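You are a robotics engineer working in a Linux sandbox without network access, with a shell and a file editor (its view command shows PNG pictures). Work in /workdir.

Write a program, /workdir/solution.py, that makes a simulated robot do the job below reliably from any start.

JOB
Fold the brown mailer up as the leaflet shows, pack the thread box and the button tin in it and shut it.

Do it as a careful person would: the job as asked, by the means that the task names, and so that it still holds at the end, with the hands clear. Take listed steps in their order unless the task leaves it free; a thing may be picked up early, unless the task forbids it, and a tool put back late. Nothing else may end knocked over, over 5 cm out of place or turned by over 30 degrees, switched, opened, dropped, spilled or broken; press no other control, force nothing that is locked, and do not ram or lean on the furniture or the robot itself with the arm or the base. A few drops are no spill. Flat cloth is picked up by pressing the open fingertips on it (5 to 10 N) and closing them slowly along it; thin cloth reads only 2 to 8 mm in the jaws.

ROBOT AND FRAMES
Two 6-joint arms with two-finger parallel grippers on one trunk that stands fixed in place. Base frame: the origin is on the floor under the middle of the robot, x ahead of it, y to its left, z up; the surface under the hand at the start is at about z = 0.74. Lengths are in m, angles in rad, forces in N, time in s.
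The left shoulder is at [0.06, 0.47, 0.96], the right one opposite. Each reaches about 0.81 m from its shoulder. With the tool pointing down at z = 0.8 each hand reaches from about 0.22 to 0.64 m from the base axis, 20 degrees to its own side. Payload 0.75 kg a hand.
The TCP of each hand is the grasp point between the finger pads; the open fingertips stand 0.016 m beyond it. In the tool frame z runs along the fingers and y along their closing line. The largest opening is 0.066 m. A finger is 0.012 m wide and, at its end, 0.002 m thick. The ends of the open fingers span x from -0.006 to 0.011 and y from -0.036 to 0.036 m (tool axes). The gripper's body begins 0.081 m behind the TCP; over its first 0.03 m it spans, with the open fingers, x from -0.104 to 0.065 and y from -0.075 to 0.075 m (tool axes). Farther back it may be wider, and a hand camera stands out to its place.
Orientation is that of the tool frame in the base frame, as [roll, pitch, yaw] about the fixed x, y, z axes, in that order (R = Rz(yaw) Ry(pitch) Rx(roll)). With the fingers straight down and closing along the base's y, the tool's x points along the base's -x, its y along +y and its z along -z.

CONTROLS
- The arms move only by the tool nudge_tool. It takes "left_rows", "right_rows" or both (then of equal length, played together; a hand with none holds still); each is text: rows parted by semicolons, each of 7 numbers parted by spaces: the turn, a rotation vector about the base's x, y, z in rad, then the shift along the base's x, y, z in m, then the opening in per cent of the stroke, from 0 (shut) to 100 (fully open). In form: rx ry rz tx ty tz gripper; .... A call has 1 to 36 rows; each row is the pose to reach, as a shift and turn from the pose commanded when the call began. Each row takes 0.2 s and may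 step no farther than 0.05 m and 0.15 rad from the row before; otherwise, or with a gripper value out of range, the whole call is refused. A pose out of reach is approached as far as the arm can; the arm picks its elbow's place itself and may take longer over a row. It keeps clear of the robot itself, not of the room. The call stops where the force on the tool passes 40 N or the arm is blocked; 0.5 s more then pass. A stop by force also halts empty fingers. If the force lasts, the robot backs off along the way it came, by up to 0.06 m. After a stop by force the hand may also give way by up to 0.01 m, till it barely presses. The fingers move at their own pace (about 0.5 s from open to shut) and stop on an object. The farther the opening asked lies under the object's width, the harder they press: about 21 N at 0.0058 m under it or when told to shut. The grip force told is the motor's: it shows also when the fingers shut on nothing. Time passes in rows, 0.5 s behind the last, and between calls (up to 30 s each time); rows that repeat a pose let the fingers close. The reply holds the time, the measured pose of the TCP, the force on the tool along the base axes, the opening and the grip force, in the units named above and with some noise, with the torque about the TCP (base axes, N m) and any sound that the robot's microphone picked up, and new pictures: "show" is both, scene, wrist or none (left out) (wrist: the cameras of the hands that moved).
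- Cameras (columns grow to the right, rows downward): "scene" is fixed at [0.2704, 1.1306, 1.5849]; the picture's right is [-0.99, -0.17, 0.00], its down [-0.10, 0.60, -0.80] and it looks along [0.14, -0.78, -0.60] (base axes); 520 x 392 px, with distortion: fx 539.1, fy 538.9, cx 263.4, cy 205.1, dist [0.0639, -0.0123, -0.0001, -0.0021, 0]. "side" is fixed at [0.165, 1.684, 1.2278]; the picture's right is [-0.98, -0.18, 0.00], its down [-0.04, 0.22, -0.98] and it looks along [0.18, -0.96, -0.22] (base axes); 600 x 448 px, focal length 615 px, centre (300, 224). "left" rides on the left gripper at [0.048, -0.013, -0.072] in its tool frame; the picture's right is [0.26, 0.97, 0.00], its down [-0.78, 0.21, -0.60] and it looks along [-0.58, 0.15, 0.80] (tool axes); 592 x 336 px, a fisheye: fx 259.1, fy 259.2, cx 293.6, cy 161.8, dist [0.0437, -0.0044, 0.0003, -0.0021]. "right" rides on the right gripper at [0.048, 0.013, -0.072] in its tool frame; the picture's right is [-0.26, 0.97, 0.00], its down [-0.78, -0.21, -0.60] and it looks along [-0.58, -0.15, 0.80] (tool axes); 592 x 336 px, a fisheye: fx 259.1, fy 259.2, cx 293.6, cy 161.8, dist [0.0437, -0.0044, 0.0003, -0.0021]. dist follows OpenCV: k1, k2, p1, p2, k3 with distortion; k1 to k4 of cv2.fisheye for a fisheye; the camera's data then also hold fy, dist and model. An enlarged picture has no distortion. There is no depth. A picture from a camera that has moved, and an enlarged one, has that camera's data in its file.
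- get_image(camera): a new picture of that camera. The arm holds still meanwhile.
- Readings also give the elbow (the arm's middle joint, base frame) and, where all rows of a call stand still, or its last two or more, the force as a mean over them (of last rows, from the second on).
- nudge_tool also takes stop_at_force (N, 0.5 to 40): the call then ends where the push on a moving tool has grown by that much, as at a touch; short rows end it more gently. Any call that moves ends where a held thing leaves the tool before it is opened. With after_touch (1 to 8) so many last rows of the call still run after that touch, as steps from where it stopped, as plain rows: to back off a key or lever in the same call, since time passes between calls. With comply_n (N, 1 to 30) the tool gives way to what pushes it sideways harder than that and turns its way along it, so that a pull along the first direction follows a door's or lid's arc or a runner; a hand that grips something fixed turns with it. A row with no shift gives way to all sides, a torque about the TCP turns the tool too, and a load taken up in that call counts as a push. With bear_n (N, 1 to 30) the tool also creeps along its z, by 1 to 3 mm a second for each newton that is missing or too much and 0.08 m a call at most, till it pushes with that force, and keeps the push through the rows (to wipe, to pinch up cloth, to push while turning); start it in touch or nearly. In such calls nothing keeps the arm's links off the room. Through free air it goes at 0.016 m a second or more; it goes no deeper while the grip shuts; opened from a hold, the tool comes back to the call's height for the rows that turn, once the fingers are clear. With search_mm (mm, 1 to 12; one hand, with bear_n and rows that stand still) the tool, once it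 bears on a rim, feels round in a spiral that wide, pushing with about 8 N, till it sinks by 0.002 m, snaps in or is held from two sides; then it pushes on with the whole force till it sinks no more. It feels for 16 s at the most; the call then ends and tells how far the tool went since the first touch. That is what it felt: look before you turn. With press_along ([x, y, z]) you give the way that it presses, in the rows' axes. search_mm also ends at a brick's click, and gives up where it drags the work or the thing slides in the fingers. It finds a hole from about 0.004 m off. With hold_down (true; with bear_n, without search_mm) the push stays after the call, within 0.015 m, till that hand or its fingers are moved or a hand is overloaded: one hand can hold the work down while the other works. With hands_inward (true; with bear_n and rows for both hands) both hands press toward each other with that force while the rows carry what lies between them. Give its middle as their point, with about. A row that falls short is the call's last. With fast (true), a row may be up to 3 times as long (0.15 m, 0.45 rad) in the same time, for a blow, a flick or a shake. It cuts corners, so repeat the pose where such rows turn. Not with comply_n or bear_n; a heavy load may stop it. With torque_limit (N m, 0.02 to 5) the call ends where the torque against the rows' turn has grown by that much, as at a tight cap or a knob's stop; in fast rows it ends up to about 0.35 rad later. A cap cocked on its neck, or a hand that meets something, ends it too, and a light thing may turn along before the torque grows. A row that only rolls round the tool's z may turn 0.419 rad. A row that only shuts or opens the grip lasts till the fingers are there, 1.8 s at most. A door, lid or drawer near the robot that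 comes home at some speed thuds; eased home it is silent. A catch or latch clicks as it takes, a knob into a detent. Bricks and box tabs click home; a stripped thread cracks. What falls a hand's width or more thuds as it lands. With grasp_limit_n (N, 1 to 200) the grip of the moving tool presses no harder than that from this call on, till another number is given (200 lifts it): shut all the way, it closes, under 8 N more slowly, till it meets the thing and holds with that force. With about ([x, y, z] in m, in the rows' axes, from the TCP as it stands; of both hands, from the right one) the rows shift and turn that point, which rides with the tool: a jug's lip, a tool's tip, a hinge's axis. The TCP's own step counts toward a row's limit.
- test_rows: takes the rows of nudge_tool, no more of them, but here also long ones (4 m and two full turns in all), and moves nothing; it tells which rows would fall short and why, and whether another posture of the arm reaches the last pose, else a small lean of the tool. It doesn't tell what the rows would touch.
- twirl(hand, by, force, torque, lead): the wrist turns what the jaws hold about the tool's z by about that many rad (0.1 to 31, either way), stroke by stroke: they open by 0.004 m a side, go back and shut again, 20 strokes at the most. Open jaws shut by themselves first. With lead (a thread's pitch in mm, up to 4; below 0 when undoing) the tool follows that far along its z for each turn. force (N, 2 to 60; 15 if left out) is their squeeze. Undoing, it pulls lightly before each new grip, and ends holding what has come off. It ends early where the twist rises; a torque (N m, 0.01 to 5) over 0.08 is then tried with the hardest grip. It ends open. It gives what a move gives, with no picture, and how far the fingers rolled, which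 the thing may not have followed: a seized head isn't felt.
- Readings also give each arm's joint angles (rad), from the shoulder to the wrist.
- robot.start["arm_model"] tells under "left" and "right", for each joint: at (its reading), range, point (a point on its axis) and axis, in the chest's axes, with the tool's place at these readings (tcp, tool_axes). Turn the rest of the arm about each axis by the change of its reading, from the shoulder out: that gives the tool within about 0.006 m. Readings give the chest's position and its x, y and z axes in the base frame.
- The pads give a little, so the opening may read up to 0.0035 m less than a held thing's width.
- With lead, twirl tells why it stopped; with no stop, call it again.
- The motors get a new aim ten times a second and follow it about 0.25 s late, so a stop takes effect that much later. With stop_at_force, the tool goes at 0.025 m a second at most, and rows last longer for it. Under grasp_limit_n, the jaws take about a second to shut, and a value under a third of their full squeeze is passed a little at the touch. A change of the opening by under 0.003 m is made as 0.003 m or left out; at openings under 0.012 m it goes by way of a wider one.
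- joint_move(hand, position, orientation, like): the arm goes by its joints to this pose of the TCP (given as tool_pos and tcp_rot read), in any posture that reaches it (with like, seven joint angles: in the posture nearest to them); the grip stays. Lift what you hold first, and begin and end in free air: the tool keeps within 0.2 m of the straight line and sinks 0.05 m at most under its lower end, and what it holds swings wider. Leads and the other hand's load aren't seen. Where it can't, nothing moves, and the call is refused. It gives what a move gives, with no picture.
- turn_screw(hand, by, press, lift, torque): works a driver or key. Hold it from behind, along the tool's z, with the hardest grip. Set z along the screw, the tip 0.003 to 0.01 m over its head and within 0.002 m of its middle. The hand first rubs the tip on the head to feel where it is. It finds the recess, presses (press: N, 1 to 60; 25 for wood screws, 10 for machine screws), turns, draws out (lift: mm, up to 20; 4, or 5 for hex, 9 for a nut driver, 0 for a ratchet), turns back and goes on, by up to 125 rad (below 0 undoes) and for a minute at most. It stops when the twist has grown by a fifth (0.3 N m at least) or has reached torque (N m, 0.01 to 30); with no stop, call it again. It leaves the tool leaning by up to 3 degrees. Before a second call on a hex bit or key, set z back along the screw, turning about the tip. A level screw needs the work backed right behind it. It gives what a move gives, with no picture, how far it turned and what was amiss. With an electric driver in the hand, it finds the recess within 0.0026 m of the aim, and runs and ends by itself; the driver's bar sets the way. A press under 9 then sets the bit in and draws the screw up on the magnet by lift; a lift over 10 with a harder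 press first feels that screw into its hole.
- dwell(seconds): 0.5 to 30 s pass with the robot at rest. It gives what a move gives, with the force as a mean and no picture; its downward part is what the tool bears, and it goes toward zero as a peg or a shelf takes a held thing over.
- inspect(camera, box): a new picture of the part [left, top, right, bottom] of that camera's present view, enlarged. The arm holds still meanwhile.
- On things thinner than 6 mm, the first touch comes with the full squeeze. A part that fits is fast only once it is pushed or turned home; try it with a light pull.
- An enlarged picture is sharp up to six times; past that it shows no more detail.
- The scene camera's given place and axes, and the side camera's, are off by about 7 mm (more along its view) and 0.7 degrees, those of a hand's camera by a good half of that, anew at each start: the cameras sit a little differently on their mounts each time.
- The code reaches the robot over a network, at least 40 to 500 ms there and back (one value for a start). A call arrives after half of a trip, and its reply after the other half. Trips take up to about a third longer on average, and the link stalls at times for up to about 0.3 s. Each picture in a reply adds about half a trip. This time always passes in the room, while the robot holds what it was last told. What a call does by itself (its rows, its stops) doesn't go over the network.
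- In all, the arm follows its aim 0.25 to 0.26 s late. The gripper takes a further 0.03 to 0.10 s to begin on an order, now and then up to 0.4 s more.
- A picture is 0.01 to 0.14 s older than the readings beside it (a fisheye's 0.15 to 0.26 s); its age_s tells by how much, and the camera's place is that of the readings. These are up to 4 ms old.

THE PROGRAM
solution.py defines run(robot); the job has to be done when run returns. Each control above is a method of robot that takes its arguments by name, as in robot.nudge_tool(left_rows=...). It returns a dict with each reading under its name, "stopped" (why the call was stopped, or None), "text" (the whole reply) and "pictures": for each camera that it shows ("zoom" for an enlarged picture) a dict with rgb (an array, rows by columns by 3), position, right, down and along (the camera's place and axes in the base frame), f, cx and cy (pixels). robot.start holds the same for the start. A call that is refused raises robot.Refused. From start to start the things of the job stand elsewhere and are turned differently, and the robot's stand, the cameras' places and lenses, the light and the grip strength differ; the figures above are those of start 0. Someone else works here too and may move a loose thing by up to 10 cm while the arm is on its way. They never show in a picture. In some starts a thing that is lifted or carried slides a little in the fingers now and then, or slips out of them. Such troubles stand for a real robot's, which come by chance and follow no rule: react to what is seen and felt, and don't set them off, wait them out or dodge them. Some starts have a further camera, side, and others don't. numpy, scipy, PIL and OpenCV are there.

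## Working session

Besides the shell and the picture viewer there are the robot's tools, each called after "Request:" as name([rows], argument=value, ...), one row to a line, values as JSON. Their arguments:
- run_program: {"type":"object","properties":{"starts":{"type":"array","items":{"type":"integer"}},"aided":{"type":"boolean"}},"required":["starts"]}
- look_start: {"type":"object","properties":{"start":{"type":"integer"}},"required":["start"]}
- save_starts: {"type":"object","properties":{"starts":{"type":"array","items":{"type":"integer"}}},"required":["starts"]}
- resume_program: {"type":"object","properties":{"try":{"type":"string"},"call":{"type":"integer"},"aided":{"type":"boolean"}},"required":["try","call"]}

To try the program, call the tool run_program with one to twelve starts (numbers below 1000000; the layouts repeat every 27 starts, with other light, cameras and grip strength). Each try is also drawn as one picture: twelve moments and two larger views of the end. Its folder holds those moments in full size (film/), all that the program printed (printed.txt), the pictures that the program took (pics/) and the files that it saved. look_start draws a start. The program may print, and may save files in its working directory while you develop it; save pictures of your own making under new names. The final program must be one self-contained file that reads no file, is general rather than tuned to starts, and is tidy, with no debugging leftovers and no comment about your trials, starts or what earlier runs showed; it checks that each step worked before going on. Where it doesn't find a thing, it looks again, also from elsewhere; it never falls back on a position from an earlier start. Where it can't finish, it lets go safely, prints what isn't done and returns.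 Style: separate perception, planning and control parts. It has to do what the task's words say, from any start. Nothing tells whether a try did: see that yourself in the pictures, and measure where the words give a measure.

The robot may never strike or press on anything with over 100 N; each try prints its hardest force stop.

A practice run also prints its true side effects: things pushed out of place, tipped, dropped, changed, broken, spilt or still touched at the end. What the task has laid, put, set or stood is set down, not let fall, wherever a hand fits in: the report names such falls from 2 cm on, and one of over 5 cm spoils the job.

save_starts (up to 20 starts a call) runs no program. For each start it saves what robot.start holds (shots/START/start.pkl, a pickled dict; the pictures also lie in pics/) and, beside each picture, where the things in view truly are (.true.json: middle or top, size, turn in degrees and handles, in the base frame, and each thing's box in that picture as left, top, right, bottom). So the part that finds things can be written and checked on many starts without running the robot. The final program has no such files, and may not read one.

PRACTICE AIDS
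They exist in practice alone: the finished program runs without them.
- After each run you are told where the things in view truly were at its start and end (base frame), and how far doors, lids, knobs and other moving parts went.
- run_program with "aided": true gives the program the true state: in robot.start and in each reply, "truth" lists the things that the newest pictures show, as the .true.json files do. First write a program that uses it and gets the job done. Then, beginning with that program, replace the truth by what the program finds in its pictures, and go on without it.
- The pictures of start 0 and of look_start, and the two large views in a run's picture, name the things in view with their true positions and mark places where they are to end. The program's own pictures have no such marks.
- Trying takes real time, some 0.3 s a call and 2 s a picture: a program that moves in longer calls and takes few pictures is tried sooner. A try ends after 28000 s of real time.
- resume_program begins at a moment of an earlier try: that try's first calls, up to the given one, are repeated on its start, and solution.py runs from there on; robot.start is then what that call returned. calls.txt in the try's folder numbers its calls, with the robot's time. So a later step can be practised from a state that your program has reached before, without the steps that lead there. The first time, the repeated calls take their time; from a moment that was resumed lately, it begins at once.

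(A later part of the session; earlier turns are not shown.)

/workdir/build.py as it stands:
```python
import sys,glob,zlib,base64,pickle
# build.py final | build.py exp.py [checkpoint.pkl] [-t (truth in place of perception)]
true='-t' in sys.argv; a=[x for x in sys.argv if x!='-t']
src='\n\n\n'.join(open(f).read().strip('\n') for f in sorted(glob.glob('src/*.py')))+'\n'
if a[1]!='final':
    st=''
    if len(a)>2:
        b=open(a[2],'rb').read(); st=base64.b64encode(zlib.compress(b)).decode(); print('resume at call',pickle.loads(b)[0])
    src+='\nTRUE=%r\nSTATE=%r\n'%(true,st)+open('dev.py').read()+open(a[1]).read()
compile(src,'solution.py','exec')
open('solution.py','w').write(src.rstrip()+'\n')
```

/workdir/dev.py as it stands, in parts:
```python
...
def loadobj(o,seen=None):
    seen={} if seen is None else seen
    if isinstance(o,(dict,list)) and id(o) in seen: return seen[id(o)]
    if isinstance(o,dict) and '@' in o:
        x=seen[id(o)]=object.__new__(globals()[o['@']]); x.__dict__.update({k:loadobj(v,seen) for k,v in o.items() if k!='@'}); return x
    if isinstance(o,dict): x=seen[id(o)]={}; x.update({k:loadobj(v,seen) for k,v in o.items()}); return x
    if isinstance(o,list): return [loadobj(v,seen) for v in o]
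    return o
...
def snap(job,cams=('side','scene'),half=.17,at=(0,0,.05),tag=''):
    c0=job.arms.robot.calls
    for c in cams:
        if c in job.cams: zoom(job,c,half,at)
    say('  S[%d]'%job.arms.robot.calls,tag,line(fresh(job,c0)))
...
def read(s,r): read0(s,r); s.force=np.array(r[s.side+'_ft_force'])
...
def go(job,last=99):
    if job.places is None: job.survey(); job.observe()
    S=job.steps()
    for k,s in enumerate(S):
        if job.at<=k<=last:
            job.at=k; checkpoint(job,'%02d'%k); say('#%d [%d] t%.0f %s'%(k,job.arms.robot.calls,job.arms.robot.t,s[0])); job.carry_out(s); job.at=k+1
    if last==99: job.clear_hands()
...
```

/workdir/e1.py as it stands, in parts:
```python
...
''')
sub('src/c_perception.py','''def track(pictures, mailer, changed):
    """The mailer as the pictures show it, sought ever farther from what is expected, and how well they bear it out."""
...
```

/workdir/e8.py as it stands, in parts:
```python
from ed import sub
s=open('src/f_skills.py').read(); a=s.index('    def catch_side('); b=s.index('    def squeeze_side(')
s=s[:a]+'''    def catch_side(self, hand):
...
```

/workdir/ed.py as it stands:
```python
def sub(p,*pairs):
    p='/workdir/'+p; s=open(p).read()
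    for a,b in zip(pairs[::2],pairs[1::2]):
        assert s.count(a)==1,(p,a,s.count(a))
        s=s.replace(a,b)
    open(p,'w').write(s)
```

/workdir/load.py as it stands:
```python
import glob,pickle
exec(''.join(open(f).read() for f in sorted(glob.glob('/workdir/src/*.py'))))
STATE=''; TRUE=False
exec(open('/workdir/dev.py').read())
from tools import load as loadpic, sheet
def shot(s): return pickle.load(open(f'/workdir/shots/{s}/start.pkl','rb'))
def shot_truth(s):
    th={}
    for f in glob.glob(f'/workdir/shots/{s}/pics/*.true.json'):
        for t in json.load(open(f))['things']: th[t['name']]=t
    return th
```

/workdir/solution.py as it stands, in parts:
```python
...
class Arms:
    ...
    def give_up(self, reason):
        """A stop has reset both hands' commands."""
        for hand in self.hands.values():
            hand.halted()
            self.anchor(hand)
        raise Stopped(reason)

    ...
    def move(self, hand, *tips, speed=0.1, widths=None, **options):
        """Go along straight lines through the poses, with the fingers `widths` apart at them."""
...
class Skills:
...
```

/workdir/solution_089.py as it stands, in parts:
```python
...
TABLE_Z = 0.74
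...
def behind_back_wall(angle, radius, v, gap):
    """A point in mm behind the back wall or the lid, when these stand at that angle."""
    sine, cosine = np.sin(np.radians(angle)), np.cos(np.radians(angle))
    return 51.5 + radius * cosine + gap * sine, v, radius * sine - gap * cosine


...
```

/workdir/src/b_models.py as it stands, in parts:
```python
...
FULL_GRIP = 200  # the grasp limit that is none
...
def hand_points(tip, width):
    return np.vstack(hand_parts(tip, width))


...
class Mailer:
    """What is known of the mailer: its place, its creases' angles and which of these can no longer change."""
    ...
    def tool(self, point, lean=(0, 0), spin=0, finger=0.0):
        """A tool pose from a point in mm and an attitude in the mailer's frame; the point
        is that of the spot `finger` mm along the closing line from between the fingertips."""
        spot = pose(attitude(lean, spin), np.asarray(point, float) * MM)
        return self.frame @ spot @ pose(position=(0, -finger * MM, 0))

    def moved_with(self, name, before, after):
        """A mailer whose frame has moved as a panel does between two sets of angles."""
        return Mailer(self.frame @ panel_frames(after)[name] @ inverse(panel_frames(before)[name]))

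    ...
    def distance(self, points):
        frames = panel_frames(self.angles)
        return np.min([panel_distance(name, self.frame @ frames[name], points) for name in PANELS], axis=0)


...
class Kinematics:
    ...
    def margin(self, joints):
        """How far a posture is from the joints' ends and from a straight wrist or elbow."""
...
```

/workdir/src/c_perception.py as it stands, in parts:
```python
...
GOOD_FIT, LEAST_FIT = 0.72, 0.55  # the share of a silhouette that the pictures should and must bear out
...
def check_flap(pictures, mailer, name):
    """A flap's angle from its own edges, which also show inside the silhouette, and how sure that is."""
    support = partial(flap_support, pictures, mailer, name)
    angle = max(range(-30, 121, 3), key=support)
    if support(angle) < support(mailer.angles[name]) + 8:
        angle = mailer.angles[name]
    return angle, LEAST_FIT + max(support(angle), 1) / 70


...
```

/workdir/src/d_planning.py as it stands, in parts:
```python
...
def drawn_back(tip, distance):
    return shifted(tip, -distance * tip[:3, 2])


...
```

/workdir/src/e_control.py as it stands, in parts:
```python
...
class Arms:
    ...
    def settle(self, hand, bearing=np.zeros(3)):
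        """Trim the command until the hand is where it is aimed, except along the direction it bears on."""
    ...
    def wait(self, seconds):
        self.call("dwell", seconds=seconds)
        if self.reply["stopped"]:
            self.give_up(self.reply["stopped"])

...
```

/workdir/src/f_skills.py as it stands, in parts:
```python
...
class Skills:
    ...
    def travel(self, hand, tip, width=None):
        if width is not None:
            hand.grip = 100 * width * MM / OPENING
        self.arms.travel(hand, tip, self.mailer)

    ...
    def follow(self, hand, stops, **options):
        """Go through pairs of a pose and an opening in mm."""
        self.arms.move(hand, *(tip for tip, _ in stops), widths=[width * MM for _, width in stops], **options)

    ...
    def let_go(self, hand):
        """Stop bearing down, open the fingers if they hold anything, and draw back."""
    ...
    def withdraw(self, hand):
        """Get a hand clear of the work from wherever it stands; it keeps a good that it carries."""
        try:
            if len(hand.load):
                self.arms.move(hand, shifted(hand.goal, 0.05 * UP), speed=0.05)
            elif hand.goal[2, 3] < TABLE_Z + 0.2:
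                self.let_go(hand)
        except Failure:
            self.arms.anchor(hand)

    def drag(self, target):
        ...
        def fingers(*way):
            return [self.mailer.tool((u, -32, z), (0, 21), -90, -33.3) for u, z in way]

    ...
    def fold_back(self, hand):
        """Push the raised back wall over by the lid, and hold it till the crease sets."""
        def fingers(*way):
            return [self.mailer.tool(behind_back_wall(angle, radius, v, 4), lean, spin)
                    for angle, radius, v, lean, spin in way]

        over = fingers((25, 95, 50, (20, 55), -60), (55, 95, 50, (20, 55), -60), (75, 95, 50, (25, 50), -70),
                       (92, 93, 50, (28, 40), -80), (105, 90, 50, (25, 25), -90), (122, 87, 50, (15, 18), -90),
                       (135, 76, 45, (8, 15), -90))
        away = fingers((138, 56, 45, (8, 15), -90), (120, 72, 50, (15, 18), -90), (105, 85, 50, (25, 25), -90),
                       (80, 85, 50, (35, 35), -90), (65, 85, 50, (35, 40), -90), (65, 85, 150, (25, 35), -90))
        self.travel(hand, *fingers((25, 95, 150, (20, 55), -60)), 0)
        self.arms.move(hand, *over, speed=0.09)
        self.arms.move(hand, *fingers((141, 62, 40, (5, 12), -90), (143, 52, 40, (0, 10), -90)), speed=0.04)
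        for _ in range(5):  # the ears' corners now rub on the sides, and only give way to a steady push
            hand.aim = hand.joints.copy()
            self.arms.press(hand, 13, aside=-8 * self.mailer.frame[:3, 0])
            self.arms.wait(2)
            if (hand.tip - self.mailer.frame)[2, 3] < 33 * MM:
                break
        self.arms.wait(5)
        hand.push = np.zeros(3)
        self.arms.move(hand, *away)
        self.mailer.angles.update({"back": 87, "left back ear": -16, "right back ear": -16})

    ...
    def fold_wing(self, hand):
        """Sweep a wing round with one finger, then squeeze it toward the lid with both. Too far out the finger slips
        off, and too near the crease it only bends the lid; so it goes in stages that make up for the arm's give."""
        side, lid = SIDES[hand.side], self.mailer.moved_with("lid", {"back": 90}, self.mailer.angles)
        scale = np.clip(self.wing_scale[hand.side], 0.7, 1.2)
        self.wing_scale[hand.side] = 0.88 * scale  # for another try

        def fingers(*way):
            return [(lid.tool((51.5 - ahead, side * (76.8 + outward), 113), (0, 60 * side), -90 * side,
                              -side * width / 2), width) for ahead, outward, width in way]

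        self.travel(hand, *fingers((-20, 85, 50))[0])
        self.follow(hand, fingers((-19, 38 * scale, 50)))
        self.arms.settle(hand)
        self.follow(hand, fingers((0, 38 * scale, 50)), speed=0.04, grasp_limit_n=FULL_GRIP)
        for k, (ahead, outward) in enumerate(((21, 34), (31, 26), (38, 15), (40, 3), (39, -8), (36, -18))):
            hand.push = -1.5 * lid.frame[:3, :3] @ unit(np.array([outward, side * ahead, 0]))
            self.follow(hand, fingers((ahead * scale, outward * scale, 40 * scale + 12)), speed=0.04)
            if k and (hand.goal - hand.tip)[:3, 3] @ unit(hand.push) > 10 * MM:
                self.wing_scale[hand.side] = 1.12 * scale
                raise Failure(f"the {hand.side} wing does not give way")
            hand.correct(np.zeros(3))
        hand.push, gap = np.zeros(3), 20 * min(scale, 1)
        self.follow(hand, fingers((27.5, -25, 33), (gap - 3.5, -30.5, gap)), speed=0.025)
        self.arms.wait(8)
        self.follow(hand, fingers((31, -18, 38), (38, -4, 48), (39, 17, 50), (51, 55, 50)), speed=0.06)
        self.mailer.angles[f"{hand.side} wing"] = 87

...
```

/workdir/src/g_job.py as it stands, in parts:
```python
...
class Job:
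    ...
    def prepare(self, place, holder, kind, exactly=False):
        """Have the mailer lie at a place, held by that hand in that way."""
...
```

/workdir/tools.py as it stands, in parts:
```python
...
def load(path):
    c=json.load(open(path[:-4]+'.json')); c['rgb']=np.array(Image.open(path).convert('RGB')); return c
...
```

```bash
cd /workdir && sed -n 140,279p src/b_models.py; cat ed.py; cat > t_entry.py <<'E'
import numpy as np, pickle
exec(open('solution_089.py').read())
exec(open('dev.py').read().split('def begin')[0].split('# ---- development harness')[1])
import glob
for ck in sorted(glob.glob('runs/088_start*/ck_03.pkl'))[:4]:
    calls,o=pickle.load(open(ck,'rb')); job=loadobj(o); m=job.mailer; h=job.arms.left
    print(ck,calls,m.frame[:2,3],{k:round(v) for k,v in m.angles.items() if abs(v)>2})
    for a in (25,18,15,11):
        for v in (150,50):
            t=m.tool(behind_back_wall(a,95,v,4),(20,55),-60)
            P=hand_points(t,0)
            print(a,v,'low %.0f'%((P[:,2].min()-TABLE_Z)*1000),'margin %.2f'%h.margin(t), 'dist',[ '%.0f'%(1000*Mailer(m.frame,{**m.angles,'back':b}).distance(P).min()) for b in (a+5,a+12,a+17)])
E
python3 t_entry.py
```

```text
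    """Points of a hand's convex parts; the two fingers come first."""
    finger = FINGER + [0, width / 2, 0]
    return [apply(tip, part) for part in (finger, finger * [1, -1, 1], *PALM)]


def hand_points(tip, width):
    return np.vstack(hand_parts(tip, width))


def platform_distance(points):
    """Distance of points from the robot's own platform, which overhangs the table."""
    return np.hypot(np.maximum(points[:, 0] - 0.175, 0), np.maximum(points[:, 2] - 0.835, 0)).min()


class Mailer:
    """What is known of the mailer: its place, its creases' angles and which of these can no longer change."""

    def __init__(self, frame, angles=None, fixed=()):
        self.frame, self.angles, self.fixed = frame, dict(angles or dict.fromkeys(CREASES, 0.0)), set(fixed)

    def is_rolled(self, side):
        return self.angles[f"{side} inner"] > 30

    def locked(self, side):
        """The mailer with a side clicked home, which also holds its ears and both walls."""
        panels = {"outer": 90, "top": 84, "inner": 96, "front ear": 90, "back ear": 90}
        held = {"front": 89, "back": 90, **{f"{side} {panel}": angle for panel, angle in panels.items()}}
        return Mailer(self.frame, {**self.angles, **held}, self.fixed | set(held))

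    def varied(self, change):
        """The mailer shifted along its x and y in mm, then turned and with each crease folded on in degrees."""
        frame = self.frame @ flat_pose(change[0] * MM, change[1] * MM, np.radians(change[2]), 0)
        return Mailer(frame, {name: self.angles[name] + more for name, more in zip(CREASES, change[3:])}, self.fixed)

    def points(self, flat, panels):
        """Where points of the flat blank are now; `panels` numbers the panel of each."""
        frames = (self.frame @ np.array(list(panel_frames(self.angles).values())))[panels]
        return (frames[:, :3, :3] @ flat[..., None])[..., 0] + frames[:, :3, 3]

    def tool(self, point, lean=(0, 0), spin=0, finger=0.0):
        """A tool pose from a point in mm and an attitude in the mailer's frame; the point
        is that of the spot `finger` mm along the closing line from between the fingertips."""
        spot = pose(attitude(lean, spin), np.asarray(point, float) * MM)
        return self.frame @ spot @ pose(position=(0, -finger * MM, 0))

    def moved_with(self, name, before, after):
        """A mailer whose frame has moved as a panel does between two sets of angles."""
        return Mailer(self.frame @ panel_frames(after)[name] @ inverse(panel_frames(before)[name]))

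    def covers(self, points, eye):
        """Which of the points lie behind a panel, as seen from `eye`."""
        covered = np.zeros(len(points), bool)
        for name, frame in panel_frames(self.angles).items():
            start, ends = (apply(inverse(self.frame @ frame), p) for p in (eye, points))
            part = start[2] / (start[2] - ends[:, 2] + 1e-12)
            before = (part > 0) & (part < 1 - 4 * MM / np.linalg.norm(ends - start, axis=1))
            covered |= before & inside_outline(PANELS[name].outline, start + part[:, None] * (ends - start))
        return covered

    def distance(self, points):
        frames = panel_frames(self.angles)
        return np.min([panel_distance(name, self.frame @ frames[name], points) for name in PANELS], axis=0)


class Good:
    """A thing to pack. Its frame is in the middle of its underside, with x along its length."""

    def __init__(self, name, size, colour, round_):
        self.name, self.size, self.colour, self.round = name, np.array(size) * MM, colour, round_
        self.frame = None
        turns = np.radians(np.arange(0, 360, 15))
        ring = np.c_[np.cos(turns), np.sin(turns)]
        if not round_:
            ring /= np.abs(ring).max(1, keepdims=True)
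        self.rims = np.array([(x / 2, y / 2, z) for x, y in ring for z in (0, 1)]) * self.size

    def fills(self, width):
        return abs(width - self.size[1]) < 5 * MM


class Kinematics:
    """One arm's six joints. Poses are those of the TCP as the motors read it."""

    JOINTS = [0, 1, 3, 4, 5, 6]

    def __init__(self, start, side):
        model = start["arm_model"][side]
        axes, origin = np.array(start["chest axes"]), np.array(start["chest position"])
        self.home = np.array(model["at"])[self.JOINTS]
        self.limits = np.array(model["range"])[self.JOINTS]
        self.points = np.array(model["point"])[self.JOINTS] @ axes + origin
        self.axes = unit(np.array(model["axis"])[self.JOINTS] @ axes)
        rotation = Rotation.from_matrix((np.array(model["tool_axes"]) @ axes).T).as_matrix()
        self.tool = pose(rotation, np.array(model["tcp"]) @ axes + origin)
        self.upright, self.points, self.axes = self.chain(np.zeros(6))
        self.tool, self.home = self.upright, np.zeros(6)
        self.shoulder, elbow, wrist = self.points[[1, 2, 4]]
        self.upper, self.fore = np.linalg.norm(elbow - self.shoulder), np.linalg.norm(wrist - elbow)
        self.crook = np.arctan2(*(elbow - self.shoulder)[[0, 2]])
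        self.wrist = apply(inverse(self.upright), wrist)

    def chain(self, joints):
        frame, points, axes = np.eye(4), [], []
        for point, axis, angle in zip(self.points, self.axes, joints - self.home):
            points.append(apply(frame, point))
            axes.append(frame[:3, :3] @ axis)
            frame = frame @ turn_about(point, axis * angle)
        return frame @ self.tool, np.array(points), np.array(axes)

    def forward(self, joints):
        return self.chain(joints)[0]

    def jacobian(self, joints):
        tool, points, axes = self.chain(joints)
        return np.vstack([np.cross(axes, tool[:3, 3] - points).T, axes.T])

    def solve(self, tool):
        """Joint angles for a pose, elbow up and wrist bent down; None if it is too far."""
        reach = apply(tool, self.wrist) - self.shoulder
        span = np.linalg.norm(reach)
        if not 0.1 < span < self.upper + self.fore - 2 * MM:
            return None
        azimuth, dip = np.arctan2(reach[1], reach[0]), np.arccos(reach[2] / span)
        upper = dip - np.arccos((self.upper ** 2 + span ** 2 - self.fore ** 2) / (2 * self.upper * span))
        fore = dip + np.arccos((self.fore ** 2 + span ** 2 - self.upper ** 2) / (2 * self.fore * span))
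        rest = (rot(UP * azimuth) @ rot([0, fore, 0])).T @ tool[:3, :3] @ self.upright[:3, :3].T
        roll, bend = np.arctan2(rest[1, 2], rest[0, 2]), np.arccos(np.clip(rest[2, 2], -1, 1))
        spin = np.arctan2(rest[2, 1], -rest[2, 0])
        sense = np.sign(self.axes[:, 2])
        return np.array([sense[0] * azimuth, upper - self.crook, fore - upper + self.crook,
                         sense[3] * roll, bend, sense[5] * spin])

    def margin(self, joints):
        """How far a posture is from the joints' ends and from a straight wrist or elbow."""
        if joints is None:
            return -1.0
        ends = min((joints - self.limits[:, 0]).min(), (self.limits[:, 1] - joints).min())
        return min(ends, joints[4] - 0.08, joints[2] - self.crook - 0.15)


def sub(p,*pairs):
    p='/workdir/'+p; s=open(p).read()
    for a,b in zip(pairs[::2],pairs[1::2]):
        assert s.count(a)==1,(p,a,s.count(a))
        s=s.replace(a,b)
    open(p,'w').write(s)
runs/088_start544/ck_03.pkl 147 [0.4 0.2] {'front': 87, 'back': 45, 'left front ear': -10, 'left wing': 8, 'right front ear': -10}
25 150 low 19 margin 0.23 dist ['26', '32', '38']
25 50 low 19 margin 0.23 dist ['-1', '-1', '0']
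18 150 low 8 margin 0.19 dist ['25', '32', '37']
18 50 low 8 margin 0.20 dist ['-1', '-1', '-1']
15 150 low 3 margin 0.17 dist ['25', '31', '36']
15 50 low 3 margin 0.18 dist ['-1', '-1', '-1']
11 150 low -3 margin 0.15 dist ['25', '31', '36']
11 50 low -3 margin 0.16 dist ['-1', '-1', '-1']
runs/088_start547/ck_03.pkl 135 [0.4 0.2] {'front': 86, 'back': 45, 'left front ear': -5, 'left wing': 9, 'right front ear': -5}
25 150 low 20 margin 0.23 dist ['26', '33', '38']
25 50 low 20 margin 0.24 dist ['-1', '-1', '0']
18 150 low 9 margin 0.19 dist ['26', '32', '37']
18 50 low 9 margin 0.20 dist ['-1', '-1', '-1']
15 150 low 4 margin 0.17 dist ['26', '31', '37']
15 50 low 4 margin 0.18 dist ['-1', '-1', '-1']
11 150 low -3 margin 0.15 dist ['26', '31', '36']
11 50 low -3 margin 0.16 dist ['-1', '-1', '-1']
runs/088_start548/ck_03.pkl 150 [0.4 0.2] {'front': 87, 'back': 45, 'left wing': 12}
25 150 low 17 margin 0.24 dist ['28', '35', '41']
25 50 low 17 margin 0.25 dist ['-1', '-1', '-1']
18 150 low 6 margin 0.20 dist ['28', '34', '39']
18 50 low 6 margin 0.21 dist ['-1', '-1', '-1']
15 150 low 1 margin 0.19 dist ['28', '33', '39']
15 50 low 1 margin 0.20 dist ['-1', '-1', '-1']
11 150 low -6 margin 0.17 dist ['28', '33', '38']
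11 50 low -6 margin 0.18 dist ['-1', '-1', '-1']
runs/088_start550/ck_03.pkl 159 [0.4 0.2] {'front': 87, 'back': 45, 'left front ear': -10, 'left wing': 12, 'right front ear': -9}
25 150 low 17 margin 0.26 dist ['28', '34', '41']
25 50 low 17 margin 0.27 dist ['-1', '-1', '-1']
18 150 low 6 margin 0.23 dist ['28', '33', '39']
18 50 low 6 margin 0.23 dist ['-1', '-1', '-1']
15 150 low 1 margin 0.21 dist ['27', '33', '39']
15 50 low 1 margin 0.22 dist ['-1', '-1', '-1']
11 150 low -6 margin 0.19 dist ['27', '33', '38']
11 50 low -6 margin 0.20 dist ['-1', '-1', '-1']
```

```bash
cd /workdir && python3 - <<'E'
from ed import sub
sub('src/f_skills.py',
'''        over = fingers((25, 95, 50, (20, 55), -60), (55, 95, 50, (20, 55), -60), (75, 95, 50, (25, 50), -70),
''','''        entry = (25, 95) if self.mailer.angles["back"] > 38 else (15, 125)  # well under the wing
        over = fingers((*entry, 50, (20, 55), -60), (55, 95, 50, (20, 55), -60), (75, 95, 50, (25, 50), -70),
''',
'''        self.travel(hand, *fingers((25, 95, 150, (20, 55), -60)), 0)
''','''        self.travel(hand, *fingers((*entry, 150, (20, 55), -60)), 0)
''',
'''        self.travel(hand, *fingers((-20, 85, 50))[0])
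        self.follow(hand, fingers((-19, 38 * scale, 50)))
        self.arms.settle(hand)
        self.follow(hand, fingers((0, 38 * scale, 50)), speed=0.04, grasp_limit_n=FULL_GRIP)
''','''        bent = np.radians(np.clip(self.mailer.angles[f"{hand.side} wing"], -65, 0))  # how far it points backward
        behind, width = 50 * np.sin(bent) - 19, 50 - 14 * bent
        self.travel(hand, *fingers((behind - 1, 85, width))[0])
        self.follow(hand, fingers((behind, 38 * scale * np.cos(1.2 * bent), width)))
        self.arms.settle(hand)
        arc = [(38 * scale * np.sin(angle), 38 * scale * np.cos(angle), 50) for angle in np.arange(0, bent - 0.1, -0.4)]
        self.follow(hand, fingers(*arc[::-1]), speed=0.04, grasp_limit_n=FULL_GRIP)
''')
sub('src/c_perception.py',
'''    angle = max(range(-30, 121, 3), key=support)
''','''    angle = max(range(-90 if mailer.angles["back"] > 60 else -30, 121, 3), key=support)
''',
'''    return angle, LEAST_FIT + max(support(angle), 1) / 70
''','''    return angle, LEAST_FIT + (support(angle) + 10) / 130
''')
E
python3 lint.py; cat ev.py; cat fl2.py; ls runs/088_start544
```

```text
unused [('run', 2139), ('hold_flat', 1372), ('hold_floor', 1375), ('hold_front', 1378), ('hold_side', 1383), ('hold_ear', 1388)]
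triple blank []
# ev.py TAG RUNPAT... : tracker on all stored observations -> ev_TAG.pkl ; ev.py -c TAG TAG compares
from trk import *
from multiprocessing import Pool
def one(d):
    out={}
    for k,o in enumerate(obs(d)):
        if o['kind']!='mailer': continue
        if d.endswith('269'): o['edge']=.311
        M=Mailer(o['frame'],{n:o['angles'][n] for n in CREASES},o.get('fixed',())); m,q=track(pics(o),M,o['changed']); t=o['truth'].get('brown mailer')
        e=np.r_[(m.frame[:2,3]-t['centre'][:2])*1000,np.degrees(rotvec(m.frame[:3,:3])[2])-t['yaw']-90] if t else np.full(3,np.nan)
        A=angles_of(o['truth']); out[d[-12:],k]=dict(q=q,e=e,step=o['step'],n=len(o['pics']),a={n:(m.angles[n],a) for n,a in A.items() if n in o['changed']})
    med=np.nanmedian([v['e'] for v in out.values()],0)
    for v in out.values(): v['e']=v['e']-med
    return out
if sys.argv[1]=='-c':
    for tag in sys.argv[2:]:
        R=pickle.load(open('ev_%s.pkl'%tag,'rb')); q=np.array([v['q'] for v in R.values()]); E=np.abs([v['e'] for v in R.values()])
        print(tag,len(q),'q pct',np.round(100*np.percentile(q,[0,1,5,25,50])),'n<.72',(q<.72).sum(),'err50/95/max',np.nanpercentile(E,[50,95,100],axis=0).round(1).tolist())
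        print('  angles:',' '.join('%s:%d %s=%.0f/%.0f'%(r[-3:],k,sh(n),a,b) for (r,k),v in R.items() for n,(a,b) in v['a'].items() if abs(a-b)>(5 if n in('front','back','lid') else 9) and v['q']>.55))
        print('  low:',' '.join('%s:%d#%d %.2f'%(r[-3:],k,v['step'],v['q']) for (r,k),v in R.items() if v['q']<.66))
else:
    R={}
    with Pool(2) as p:
        for o in p.map(one,[d for a in sys.argv[2:] for d in run_dirs(a)],1): R.update(o)
    pickle.dump(R,open('ev_%s.pkl'%sys.argv[1],'wb'))
import pickle,numpy as np
R=pickle.load(open('fl.pkl','rb')); A=np.arange(-120,121,3)
for key in sorted({(r['step'],r['name']) for r in R}):
    Q=[r for r in R if (r['step'],r['name'])==key]
    best=lambda r,lo:(lambda S,a:(a[S.argmax()],S.max()) if S.max()>=r['s0']+8 else (r['exp'],r['s0']))(r['S'][A>=lo],A[A>=lo])
    s=np.array([best(r,-30)[1] for r in Q])
    print(key,len(Q),'support pct',np.percentile(s,[0,10,50,100]).round(0),'far max',max(r['S'][A<-30].max() for r in Q).round(0),'changed:',[(r['run'][-3:],r['truth'],round(best(r,-30)[0]),round(best(r,-90)[0])) for r in Q if best(r,-30)[0]!=best(r,-90)[0]],
      'at87:',np.percentile([r['S'][A==87][0] for r in Q if (r['truth'] or 99)<50] or [np.nan],[0,100]).round(0),'at0:',np.percentile([r['S'][A==0][0] for r in Q if (r['truth'] or 0)>50] or [np.nan],[0,50,100]).round(0))
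calls.txt
ck_00.pkl
ck_01.pkl
ck_02.pkl
ck_03.pkl
ck_04.pkl
ck_05.pkl
ck_06.pkl
ck_07.pkl
ck_08.pkl
ck_09.pkl
ck_10.pkl
ck_11.pkl
ck_12.pkl
ck_13.pkl
ck_14.pkl
ck_15.pkl
ck_16.pkl
ck_17.pkl
ck_18.pkl
ck_19.pkl
ck_end.pkl
film
film.png
log.pkl
obs.pkl
pics
printed.txt
say.txt
solution.py
```

```bash
cd /workdir
(nohup python3 ev.py c17 '088' '087' > ev_c17.out 2>&1 &) ; cat > exp_cut.py <<'E'
def experiment(job):
    orig = Skills.lift_back
    def cut(self, hand):
        Skills.lift_back = orig
        def finger(angle, v, lean, spin): return self.mailer.tool(behind_back_wall(angle, 93, v, 2.5), lean, spin, 33.3)
        way = [finger(*stop) for stop in ((8, 64, (0, 55), 0), (15, 56, (0, 55), -5), (30, 55, (0, 55), -20),
                                          (50, 55, (0, 55), -40), (70, 55, (0, 55), -60), (85, 58, (8, 52), -78))]
        self.arms.move(hand, *way[:CUT], speed=0.05)
        self.arms.give_up("injected")
    Skills.lift_back = cut
    go(job, 4); snap(job)
E
(echo CUT=5; cat exp_cut.py) > e1.py; python3 build.py e1.py runs/088_start544/ck_02.pkl; ls runs | tail -12; ls ev_*.pkl; sed -n 1,30p trk.py
```

```text
resume at call 110
090_start846
090_start848
090_start850
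090_start852
090_start854
090_start856
090_start860
090_start862
091_start856
092_start856
093_start856
094_start856
ev_base.pkl
ev_g1.pkl
# trk.py RUNPATTERN [from] [to] : offline tracker check against truth; draws v/a.png for the listed range with -d
from ob import *
import sys,time
def draw(p,m):
    im=np.clip(p.rgb+p.hidden[...,None]*[40,0,40],0,255).astype(np.uint8); im=cv2.resize(im,None,fx=1.5,fy=1.5,interpolation=cv2.INTER_CUBIC)
    for x,y in p.project(m.points(RIM,RIM_PANEL)): cv2.circle(im,(int(x*1.5+.75),int(y*1.5+.75)),0,(0,0,255),-1)
    f,pa,px,n=outer_edges(p,m); o,fd=find_edges(p,px,n,2); hd=fd&False
    for (x,y),a,b in zip(px,fd,hd): cv2.circle(im,(int(x*1.5+.75),int(y*1.5+.75)),1,(0,200,0) if a else (255,255,0) if b else (255,0,0),-1)
    return im[:,150:760]
def err(m,T):
    t=T.get('brown mailer'); s=''
    if t: s='d(%.1f %.1f %.1f)'%(*(m.frame[:2,3]-t['centre'][:2])*1000,np.degrees(rotvec(m.frame[:3,:3])[2])-t['yaw']-90)
    return s+' '+' '.join('%s=%.0f/%.0f'%(sh(n),m.angles[n],a) for n,a in angles_of(T).items() if abs(a-m.angles[n])>2.5)
if __name__=='__main__':
    a=[x for x in sys.argv if x[0]!='-']+[0,0,0]; ims=[]
    for d in run_dirs(a[1]):
        print(d[-14:])
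        for k,o in enumerate(obs(d)):
            if o['kind']!='mailer' or not int(a[2])<=k<=int(a[3] or 999): continue
            P=pics(o); t=time.time(); M=Mailer(o['frame'],{n:o['angles'][n] for n in CREASES},o.get('fixed',()))
            m,q=track(P,M,o['changed'])
            print(k,''.join(x[0]['name'][0] for x in o['pics']),'%.1fs q%.2f'%(time.time()-t,q),[sh(c) for c in o['changed']],err(m,o['truth']))
            if '-d' in sys.argv: ims+=[draw(p,m) for p in P]
    if ims: sheet(ims,'v/a.png',min(3,len(ims)) if len(ims)!=4 else 2)
```

Request:
resume_program(try="088_start544", call=110, aided=true)

```text
start 544: the program ran to its end; ended at 463 s after 115 calls; force stops 0; side effects: parcel front is still touched; picture: runs/095_start544/film.png
truly, at the start (base frame, m): brown mailer middle [0.24, 0.123, 0.741], turned -111.0 degrees; thread box middle [0.361, -0.181, 0.753], turned -95.0 degrees; brown mailer inside top [0.244, 0.122, 0.743], turned -111.0 degrees; button tin middle [0.276, -0.179, 0.752], turned -81.0 degrees; goods tray middle [0.321, -0.181, 0.746], turned -91.0 degrees; brown mailer left back ear middle [0.352, 0.196, 0.741], turned to 0.0 degrees (shut 90.0, open 0.0); brown mailer back wall middle [0.316, 0.095, 0.741], turned to -0.0 degrees (shut 90.0, open 0.0); brown mailer right lid wing middle [0.356, -0.025, 0.741], turned to 0.0 degrees (shut 90.0, open 0.0); brown mailer left outer wall middle [0.281, 0.234, 0.741], turned to -0.0 degrees (shut 90.0, open 0.0); brown mailer left lid wing middle [0.425, 0.159, 0.741], turned to 0.0 degrees (shut 90.0, open 0.0); brown mailer left wall top middle [0.293, 0.264, 0.741], turned to -0.0 degrees (shut 90.0, open 0.0); brown mailer lid middle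 [0.39, 0.067, 0.741], turned to -0.0 degrees (shut 90.0, open 0.0); brown mailer left inner wall middle [0.304, 0.294, 0.741], turned to -0.0 degrees (shut 90.0, open 0.0); brown mailer right back ear middle [0.277, -0.005, 0.741], turned to 0.0 degrees (shut 90.0, open 0.0); brown mailer left front ear middle [0.203, 0.252, 0.741], turned to -0.0 degrees (shut 90.0, open 0.0); brown mailer front wall middle [0.164, 0.151, 0.741], turned to 0.0 degrees (shut 90.0, open 0.0)
truly, at the end (base frame, m): brown mailer middle [0.371, 0.21, 0.742], turned -89.0 degrees; thread box middle [0.361, -0.181, 0.753], turned -95.0 degrees; brown mailer inside top [0.375, 0.21, 0.743], turned -89.0 degrees; button tin middle [0.276, -0.179, 0.752], turned -81.0 degrees; brown mailer front wall middle [0.318, 0.209, 0.771], turned to 87.6 degrees (shut 90.0, open 0.0); brown mailer right front ear middle [0.317, 0.102, 0.769], turned to -8.8 degrees (shut 90.0, open 0.0); brown mailer right outer wall middle [0.373, 0.092, 0.742], turned to 0.8 degrees (shut 90.0, open 0.0); brown mailer back wall middle [0.431, 0.211, 0.77], turned to 72.6 degrees (shut 90.0, open 0.0); brown mailer right wall top middle [0.374, 0.059, 0.742], turned to 0.6 degrees (shut 90.0, open 0.0); brown mailer left lid wing middle [0.449, 0.31, 0.847], turned to 8.8 degrees (shut 90.0, open 0.0); brown mailer right back ear middle [0.438, 0.105, 0.767], turned to -12.5 degrees (shut 90.0, open 0.0); brown mailer left front ear middle [0.312, 0.316, 0.769], turned to -9.4 degrees (shut 90.0, open 0.0); brown mailer lid middle [0.454, 0.212, 0.846], turned to 0.8 degrees (shut 90.0, open 0.0); brown mailer left back ear middle [0.407, 0.296, 0.775], turned to 89.7 degrees (shut 90.0, open 0.0); brown mailer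 right lid wing middle [0.456, 0.113, 0.846], turned to 0.7 degrees (shut 90.0, open 0.0); brown mailer right inner wall middle [0.375, 0.027, 0.743], turned to 0.0 degrees (shut 90.0, open 0.0)
truly, parts that move: brown mailer left back ear turns from 90 (shut) to 0 (open) degrees: 0 at the start, -30.4 to 156.6 on the way, 89.7 at the end; brown mailer back wall turns from 90 (shut) to 0 (open) degrees: -0 at the start, -0 to 149 on the way, 72.6 at the end; brown mailer right lid wing turns from 90 (shut) to 0 (open) degrees: 0 at the start, 0 to 0.7 on the way, 0.7 at the end; brown mailer left outer wall turns from 90 (shut) to 0 (open) degrees: -0 at the start, -0.1 to 1 on the way, 0.8 at the end; brown mailer left lid wing turns from 90 (shut) to 0 (open) degrees: 0 at the start, 0 to 14.6 on the way, 8.8 at the end; brown mailer left wall top turns from 90 (shut) to 0 (open) degrees: -0 at the start, -0 to 0.3 on the way, 0.1 at the end; brown mailer lid turns from 90 (shut) to 0 (open) degrees: -0 at the start, -0.3 to 4 on the way, 0.8 at the end; brown mailer left inner wall turns from 90 (shut) to 0 (open) degrees: -0 at the start, -0 to -0 on the way, -0 at the end
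step 5 DONE
```

```bash
cd /workdir && cat runs/095_start544/say.txt; (echo CUT=4; cat exp_cut.py) > e1.py; python3 build.py e1.py runs/088_start547/ck_02.pkl
```

```text
#2 [110] t230 lift the back wall
 O[116] q0.96 (371 213 y-4) d(-0 1 1)  
 O[124] q0.98 (370 213 y1) d(-2 1 -0)  
 RECOVER[145] injected lift_back:1992 cut:2296 give_up:1239
 O[154] q0.53 (331 188 y23) d(-0 -3 2) t29 front=95/85 back=-2/? LW=8/9
 O[158] q0.67 (324 190 y21) d(-7 -1 0) t29 front=98/85 back=-1/29 LFE=-4/-9 LW=8/9
 O[162] q0.71 (324 189 y21) d(-7 -2 0) t29 front=104/85 back=-1/29 LFE=-5/-9 LW=8/9 RFE=-4/-9
 O[169] q0.51 (362 213 y2) d(-2 1 -0)  back=-1/29 LFE=-9/-9 RFE=-4/-9
 O[171] q0.50 (361 212 y2) d(-3 0 -0)  back=-1/29 LFE=-9/-9 RFE=-4/-9
 O[173] q0.49 (362 213 y2) d(-2 1 -0)  back=-1/29 LFE=-9/-9 RFE=-4/-9
 RECOVER[173] the mailer is not to be made out prepare:1960 bring:1955 hold:1938 observe:1879
 O[180] q0.89 (364 219 y0) d(-1 1 0)  front=88/? back=28/? LFE=-10/-9 LW=8/9 RFE=-9/-9
#3 [180] t364 fold the back wall
 O[189] q0.87 (361 215 y1) d(-2 0 1)  
 O[198] q0.91 (346 215 y6) d(-1 -0 0)  back=88/88 lid=0/1 RBE=-10/-12
#4 [198] t407 fold the left back ear in
 O[204] q0.95 (346 215 y6) d(-1 1 0)  
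 O[213] q0.99 (369 211 y1) d(-3 1 0)  
 O[223] q0.80 (370 211 y2) d(-1 1 1)  back=73/73 LBE=88/90
  S[225]  (371 210 742 y1 t0) front=88 back=73 LFE=-9 LBE=90 LW=9 RFE=-9 RBE=-12
resume at call 99
```

Request:
resume_program(try="088_start547", call=99, aided=true)

```text
start 547: the program ran to its end; ended at 449 s after 129 calls; force stops 0; side effects: parcel front is still touched; picture: runs/096_start547/film.png
truly, at the start (base frame, m): brown mailer middle [0.328, 0.25, 0.741], turned -79.0 degrees; thread box middle [0.426, -0.107, 0.753], turned 51.0 degrees; brown mailer inside top [0.332, 0.251, 0.743], turned -79.0 degrees; button tin middle [0.496, -0.156, 0.752], turned 65.0 degrees; goods tray middle [0.459, -0.13, 0.746], turned 55.0 degrees; brown mailer right inner wall middle [0.363, 0.071, 0.741], turned to -0.0 degrees (shut 90.0, open 0.0); brown mailer back wall middle [0.408, 0.266, 0.741], turned to -0.0 degrees (shut 90.0, open 0.0); brown mailer right wall top middle [0.357, 0.102, 0.741], turned to -0.0 degrees (shut 90.0, open 0.0); brown mailer right outer wall middle [0.351, 0.134, 0.741], turned to -0.0 degrees (shut 90.0, open 0.0); brown mailer right back ear middle [0.427, 0.16, 0.741], turned to 0.0 degrees (shut 90.0, open 0.0); brown mailer front wall middle [0.249, 0.235, 0.741], turned to 0.0 degrees (shut 90.0, open 0.0); brown mailer right front ear middle [0.271, 0.13, 0.741], turned to -0.0 degrees (shut 90.0, open 0.0); brown mailer lid middle [0.486, 0.281, 0.741], turned to -0.0 degrees (shut 90.0, open 0.0); brown mailer left outer wall middle [0.306, 0.366, 0.741], turned to -0.0 degrees (shut 90.0, open 0.0); brown mailer left back ear middle [0.386, 0.371, 0.741], turned to 0.0 degrees (shut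 90.0, open 0.0); brown mailer right lid wing middle [0.505, 0.184, 0.741], turned to 0.0 degrees (shut 90.0, open 0.0)
truly, at the end (base frame, m): brown mailer middle [0.372, 0.214, 0.742], turned -88.0 degrees; thread box middle [0.426, -0.107, 0.753], turned 51.0 degrees; brown mailer inside top [0.376, 0.214, 0.743], turned -88.0 degrees; button tin middle [0.496, -0.156, 0.752], turned 65.0 degrees; brown mailer front wall middle [0.318, 0.212, 0.771], turned to 86.4 degrees (shut 90.0, open 0.0); brown mailer right front ear middle [0.321, 0.105, 0.769], turned to -5.0 degrees (shut 90.0, open 0.0); brown mailer right outer wall middle [0.376, 0.096, 0.742], turned to 0.8 degrees (shut 90.0, open 0.0); brown mailer back wall middle [0.432, 0.216, 0.77], turned to 72.4 degrees (shut 90.0, open 0.0); brown mailer left lid wing middle [0.448, 0.315, 0.847], turned to 9.2 degrees (shut 90.0, open 0.0); brown mailer right wall top middle [0.378, 0.063, 0.742], turned to 1.0 degrees (shut 90.0, open 0.0); brown mailer right back ear middle [0.441, 0.11, 0.767], turned to -12.9 degrees (shut 90.0, open 0.0); brown mailer left front ear middle [0.312, 0.319, 0.769], turned to -4.5 degrees (shut 90.0, open 0.0); brown mailer lid middle [0.455, 0.217, 0.846], turned to 0.8 degrees (shut 90.0, open 0.0); brown mailer left back ear middle [0.407, 0.3, 0.775], turned to 92.0 degrees (shut 90.0, open 0.0); brown mailer right lid wing middle [0.459, 0.119, 0.846], turned to 1.2 degrees (shut 90.0, open 0.0); brown mailer right inner wall middle [0.379, 0.031, 0.744], turned to 1.1 degrees (shut 90.0, open 0.0)
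truly, parts that move: brown mailer right inner wall turns from 90 (shut) to 0 (open) degrees: -0 at the start, -0 to 1.3 on the way, 1.1 at the end; brown mailer back wall turns from 90 (shut) to 0 (open) degrees: -0 at the start, -0 to 149.1 on the way, 72.4 at the end; brown mailer right wall top turns from 90 (shut) to 0 (open) degrees: -0 at the start, -0 to 1.7 on the way, 1 at the end; brown mailer right outer wall turns from 90 (shut) to 0 (open) degrees: -0 at the start, -0 to 4.4 on the way, 0.8 at the end; brown mailer right back ear turns from 90 (shut) to 0 (open) degrees: 0 at the start, -31 to 1.6 on the way, -12.9 at the end; brown mailer front wall turns from 90 (shut) to 0 (open) degrees: 0 at the start, 0 to 144.2 on the way, 86.4 at the end; brown mailer right front ear turns from 90 (shut) to 0 (open) degrees: -0 at the start, -17 to -0 on the way, -5 at the end; brown mailer lid turns from 90 (shut) to 0 (open) degrees: -0 at the start, -0.1 to 3.7 on the way, 0.8 at the end
step 5 DONE
```

```bash
cd /workdir && cat runs/096_start547/say.txt; cat ev_c17.out; cat lg2.py; sed -n 140,156p runs/095_start544/calls.txt | cut -c1-160; ls runs/095_start544/film runs/095_start544/pics | head -50
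```

```text
#2 [99] t199 lift the back wall
 O[105] q0.99 (376 209 y0) d(-1 -1 0)  
 O[114] q0.99 (370 212 y1) d(-2 -1 0)  
 RECOVER[135] injected lift_back:1992 cut:2296 give_up:1239
 O[144] q0.81 (325 198 y20) d(-1 -2 -0) t17 front=95/85 back=-0/? LW=10/9
 O[153] q0.50 (369 202 y1) d(-2 -1 0)  back=-0/17
 O[155] q0.52 (368 202 y1) d(-3 -1 0)  back=0/17
 O[157] q0.86 (366 203 y1) d(-5 0 -0)  back=10/17 lid=6/0
 O[180] q0.77 (370 203 y-1) d(-0 -1 0)  back=45/44 lid=0/1 LW=8/9
#3 [180] t342 fold the back wall
 O[186] q0.91 (369 202 y-1) d(-0 -1 0)  
 O[193] q0.90 (366 202 y-1) d(-3 -1 -1)  
 O[202] q0.97 (353 203 y5) d(-1 -0 -0)  back=89/88 lid=-0/1 RBE=-10/-13
#4 [202] t394 fold the left back ear in
 O[208] q0.97 (352 198 y5) d(-1 -2 -0)  
 O[216] q0.98 (371 214 y1) d(-2 -0 0)  
 O[226] q0.79 (370 213 y2) d(-2 -1 0)  back=73/72 LBE=88/92
  S[228]  (372 214 742 y2 t0) front=86 back=72 LFE=-4 LBE=92 LW=9 RFE=-5 RBE=-13
import sys
from load import *
# lg2.py RUNPAT side from to : per-call fingertips in the mailer frame
np.set_printoptions(precision=1,suppress=True,linewidth=200)
d=glob.glob('runs/'+sys.argv[1])[0]; s=sys.argv[2]
log=pickle.load(open(d+'/log.pkl','rb')); H=Hand(s,shot(20)); c,o=pickle.load(open(d+'/ck_end.pkl','rb')); H=loadobj(o).arms.hands[s]
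f=lambda T,w:' '.join('(%.0f %.0f %.1f)'%tuple(p) for p in apply(Mi@T,[[0,w/2,0],[0,-w/2,0]] if w>.012 else [[0,0,0]])*1000)
for e in log:
    r=e['r']
    if int(sys.argv[3])<=e['call']<=int(sys.argv[4]) and s+'_joint angles' in r:
        h=e['hands'][s]; H.read(r); H.aim=h['aim']; Mi=inverse(e['frame']); w=[x for x in e['where'] if x[0] not in('play','g','move','follow')]
        print(e['call'],w[-1][0][:9],''.join(m[0] for m in e['moved']),f(H.tip,H.width),'miss(%.0f %.0f %.0f)'%tuple(Mi[:3,:3]@(H.tip-H.goal)[:3,3]*1000),'F(%.0f %.0f %.0f)'%tuple(Mi[:3,:3]@H.force),'w%.1f g%.0f'%(H.width*1000,r[s+'_grip_force']),(r['stopped'] or '')[11:60],r.get('heard') or '')
140 281.3 s nudge_tool
141 282.5 s nudge_tool
142 283.7 s nudge_tool
143 287.4 s nudge_tool
144 288.5 s joint_move
145 289.6 s joint_move
146 290.6 s nudge_tool
147 292.0 s nudge_tool
148 293.4 s nudge_tool
149 294.7 s nudge_tool
150 296.1 s nudge_tool
151 299.1 s nudge_tool
152 306.0 s nudge_tool
153 306.4 s get_image
154 306.8 s get_image
155 311.1 s nudge_tool
156 314.0 s nudge_tool
runs/095_start544/film:
00_0s.png
01_30s.png
02_55s.png
03_83s.png
04_104s.png
05_135s.png
06_164s.png
07_214s.png
08_266s.png
09_334s.png
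10_393s.png
11_463s.png

runs/095_start544/pics:
138_left.json
138_left.png
144_left.json
144_left.png
145_right.json
145_right.png
154_left.json
154_left.png
186_left.json
186_left.png
187_right.json
187_right.png
191_left.json
191_left.png
192_right.json
192_right.png
195_left.json
195_left.png
196_right.json
196_right.png
204_left.json
204_left.png
206_left.json
206_left.png
209_left.json
209_left.png
215_left.json
215_left.png
216_right.json
216_right.png
226_left.json
226_left.png
236_left.json
236_left.png
242_left.json
```

```bash
cd /workdir && python3 - <<'E'
from ed import sub
sub('src/f_skills.py',
'''                self.let_go(hand)
        except Failure:
''','''                self.let_go(hand)
                self.arms.move(hand, drawn_back(hand.goal, 0.04))  # out from under a wing too
        except Failure:
''')
E
cat > exp_bend.py <<'E'
def experiment(job):
    job.prepare(job.places[2], job.arms.right, "side")
    hand=job.arms.left; sk=job.skills
    lid = job.mailer.moved_with("lid", {"back": 90}, job.mailer.angles)
    f=lambda a,o: lid.tool((51.5-a, 76.8+o, 113),(0,60),-90)
    arc=lambda *t:[f(34*np.sin(np.radians(x)),34*np.cos(np.radians(x))) for x in t]
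    sk.travel(hand,f(25,85),0)
    job.arms.move(hand,f(25,34),*arc(0,-30,-60,-90,-120),speed=.05); job.arms.wait(2)
    job.arms.move(hand,*arc(-90,-60,-30),f(0,60),f(10,85),speed=.05)
    snap(job)
    go(job); snap(job)
E
python3 build.py exp_bend.py runs/088_start548/ck_15.pkl; grep '^#1[4-6]' runs/088_start548/say.txt; cat ev_c17.out; ls ev_*.pkl
```

```text
resume at call 416
#14 [387] t705 pack the button tin
#15 [416] t767 fold the left wing in
#16 [443] t820 fold the tuck in
ev_base.pkl
ev_c17.pkl
ev_g1.pkl
```

Request:
resume_program(try="088_start548", call=416, aided=true)

```text
start 548: the program ran to its end; ended at 879 s after 65 calls; force stops 0; side effects: none; picture: runs/097_start548/film.png
truly, at the start (base frame, m): brown mailer middle [0.404, 0.17, 0.741], turned -85.0 degrees; thread box middle [0.561, -0.13, 0.753], turned -106.0 degrees; brown mailer inside top [0.408, 0.171, 0.743], turned -85.0 degrees; button tin middle [0.478, -0.113, 0.752], turned -92.0 degrees; brown mailer right inner wall middle [0.421, -0.012, 0.741], turned to -0.0 degrees (shut 90.0, open 0.0); brown mailer right wall top middle [0.418, 0.02, 0.741], turned to -0.0 degrees (shut 90.0, open 0.0); brown mailer right front ear middle [0.335, 0.056, 0.741], turned to -0.0 degrees (shut 90.0, open 0.0); brown mailer right outer wall middle [0.415, 0.053, 0.741], turned to -0.0 degrees (shut 90.0, open 0.0); brown mailer left outer wall middle [0.393, 0.288, 0.741], turned to -0.0 degrees (shut 90.0, open 0.0); brown mailer left wall top middle [0.39, 0.321, 0.741], turned to -0.0 degrees (shut 90.0, open 0.0); brown mailer left back ear middle [0.473, 0.285, 0.741], turned to 0.0 degrees (shut 90.0, open 0.0); brown mailer left front ear middle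 [0.315, 0.27, 0.741], turned to -0.0 degrees (shut 90.0, open 0.0); goods tray middle [0.522, -0.122, 0.746], turned -102.0 degrees; brown mailer back wall middle [0.485, 0.178, 0.741], turned to -0.0 degrees (shut 90.0, open 0.0); brown mailer left inner wall middle [0.387, 0.352, 0.741], turned to -0.0 degrees (shut 90.0, open 0.0); brown mailer front wall middle [0.323, 0.163, 0.741], turned to 0.0 degrees (shut 90.0, open 0.0)
truly, at the end (base frame, m): brown mailer middle [0.371, 0.077, 0.741], turned -88.0 degrees; thread box middle [0.376, 0.125, 0.752], turned 173.0 degrees; brown mailer inside top [0.375, 0.077, 0.743], turned -88.0 degrees; button tin middle [0.379, 0.059, 0.751], turned -150.0 degrees; brown mailer left lid wing middle [0.438, 0.16, 0.851], turned to -82.9 degrees (shut 90.0, open 0.0); brown mailer left wall top middle [0.368, 0.162, 0.801], turned to 80.3 degrees (shut 90.0, open 0.0); brown mailer tuck flap middle [0.416, 0.079, 0.926], turned to -0.0 degrees (shut 90.0, open 0.0); brown mailer left outer wall middle [0.368, 0.166, 0.771], turned to 89.6 degrees (shut 90.0, open 0.0); brown mailer left inner wall middle [0.368, 0.159, 0.773], turned to 98.9 degrees (shut 90.0, open 0.0); brown mailer left front ear middle [0.339, 0.161, 0.77], turned to 89.5 degrees (shut 90.0, open 0.0); brown mailer left back ear middle [0.396, 0.163, 0.769], turned to 89.5 degrees (shut 90.0, open 0.0); brown mailer lid middle [0.42, 0.079, 0.85], turned to 1.3 degrees (shut 90.0, open 0.0); brown mailer front wall middle [0.319, 0.075, 0.771], turned to 89.4 degrees (shut 90.0, open 0.0); brown mailer back wall middle [0.422, 0.079, 0.771], turned to 91.0 degrees (shut 90.0, open 0.0); brown mailer right lid wing middle [0.423, -0.019, 0.851],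 turned to 1.2 degrees (shut 90.0, open 0.0); goods tray middle [0.522, -0.117, 0.746], turned -104.0 degrees
truly, parts that move: brown mailer right inner wall turns from 90 (shut) to 0 (open) degrees: -0 at the start, -0 to 110.7 on the way, 86 at the end; brown mailer right wall top turns from 90 (shut) to 0 (open) degrees: -0 at the start, -0 to 97.5 on the way, 93.3 at the end; brown mailer right front ear turns from 90 (shut) to 0 (open) degrees: -0 at the start, -10.9 to 143.3 on the way, 89.4 at the end; brown mailer right outer wall turns from 90 (shut) to 0 (open) degrees: -0 at the start, -0.1 to 90.4 on the way, 89.5 at the end; brown mailer left outer wall turns from 90 (shut) to 0 (open) degrees: -0 at the start, -0 to 90.4 on the way, 89.6 at the end; brown mailer left wall top turns from 90 (shut) to 0 (open) degrees: -0 at the start, -0 to 97.8 on the way, 80.3 at the end; brown mailer left back ear turns from 90 (shut) to 0 (open) degrees: 0 at the start, -32.4 to 155.8 on the way, 89.5 at the end; brown mailer left front ear turns from 90 (shut) to 0 (open) degrees: -0 at the start, -10.9 to 154.9 on the way, 89.5 at the end
step 15 FAILURE Failure the mailer is not to be made out experiment:2298 go:2280 carry_out:2127 recover:2263 recover:1986 observe:1880
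```

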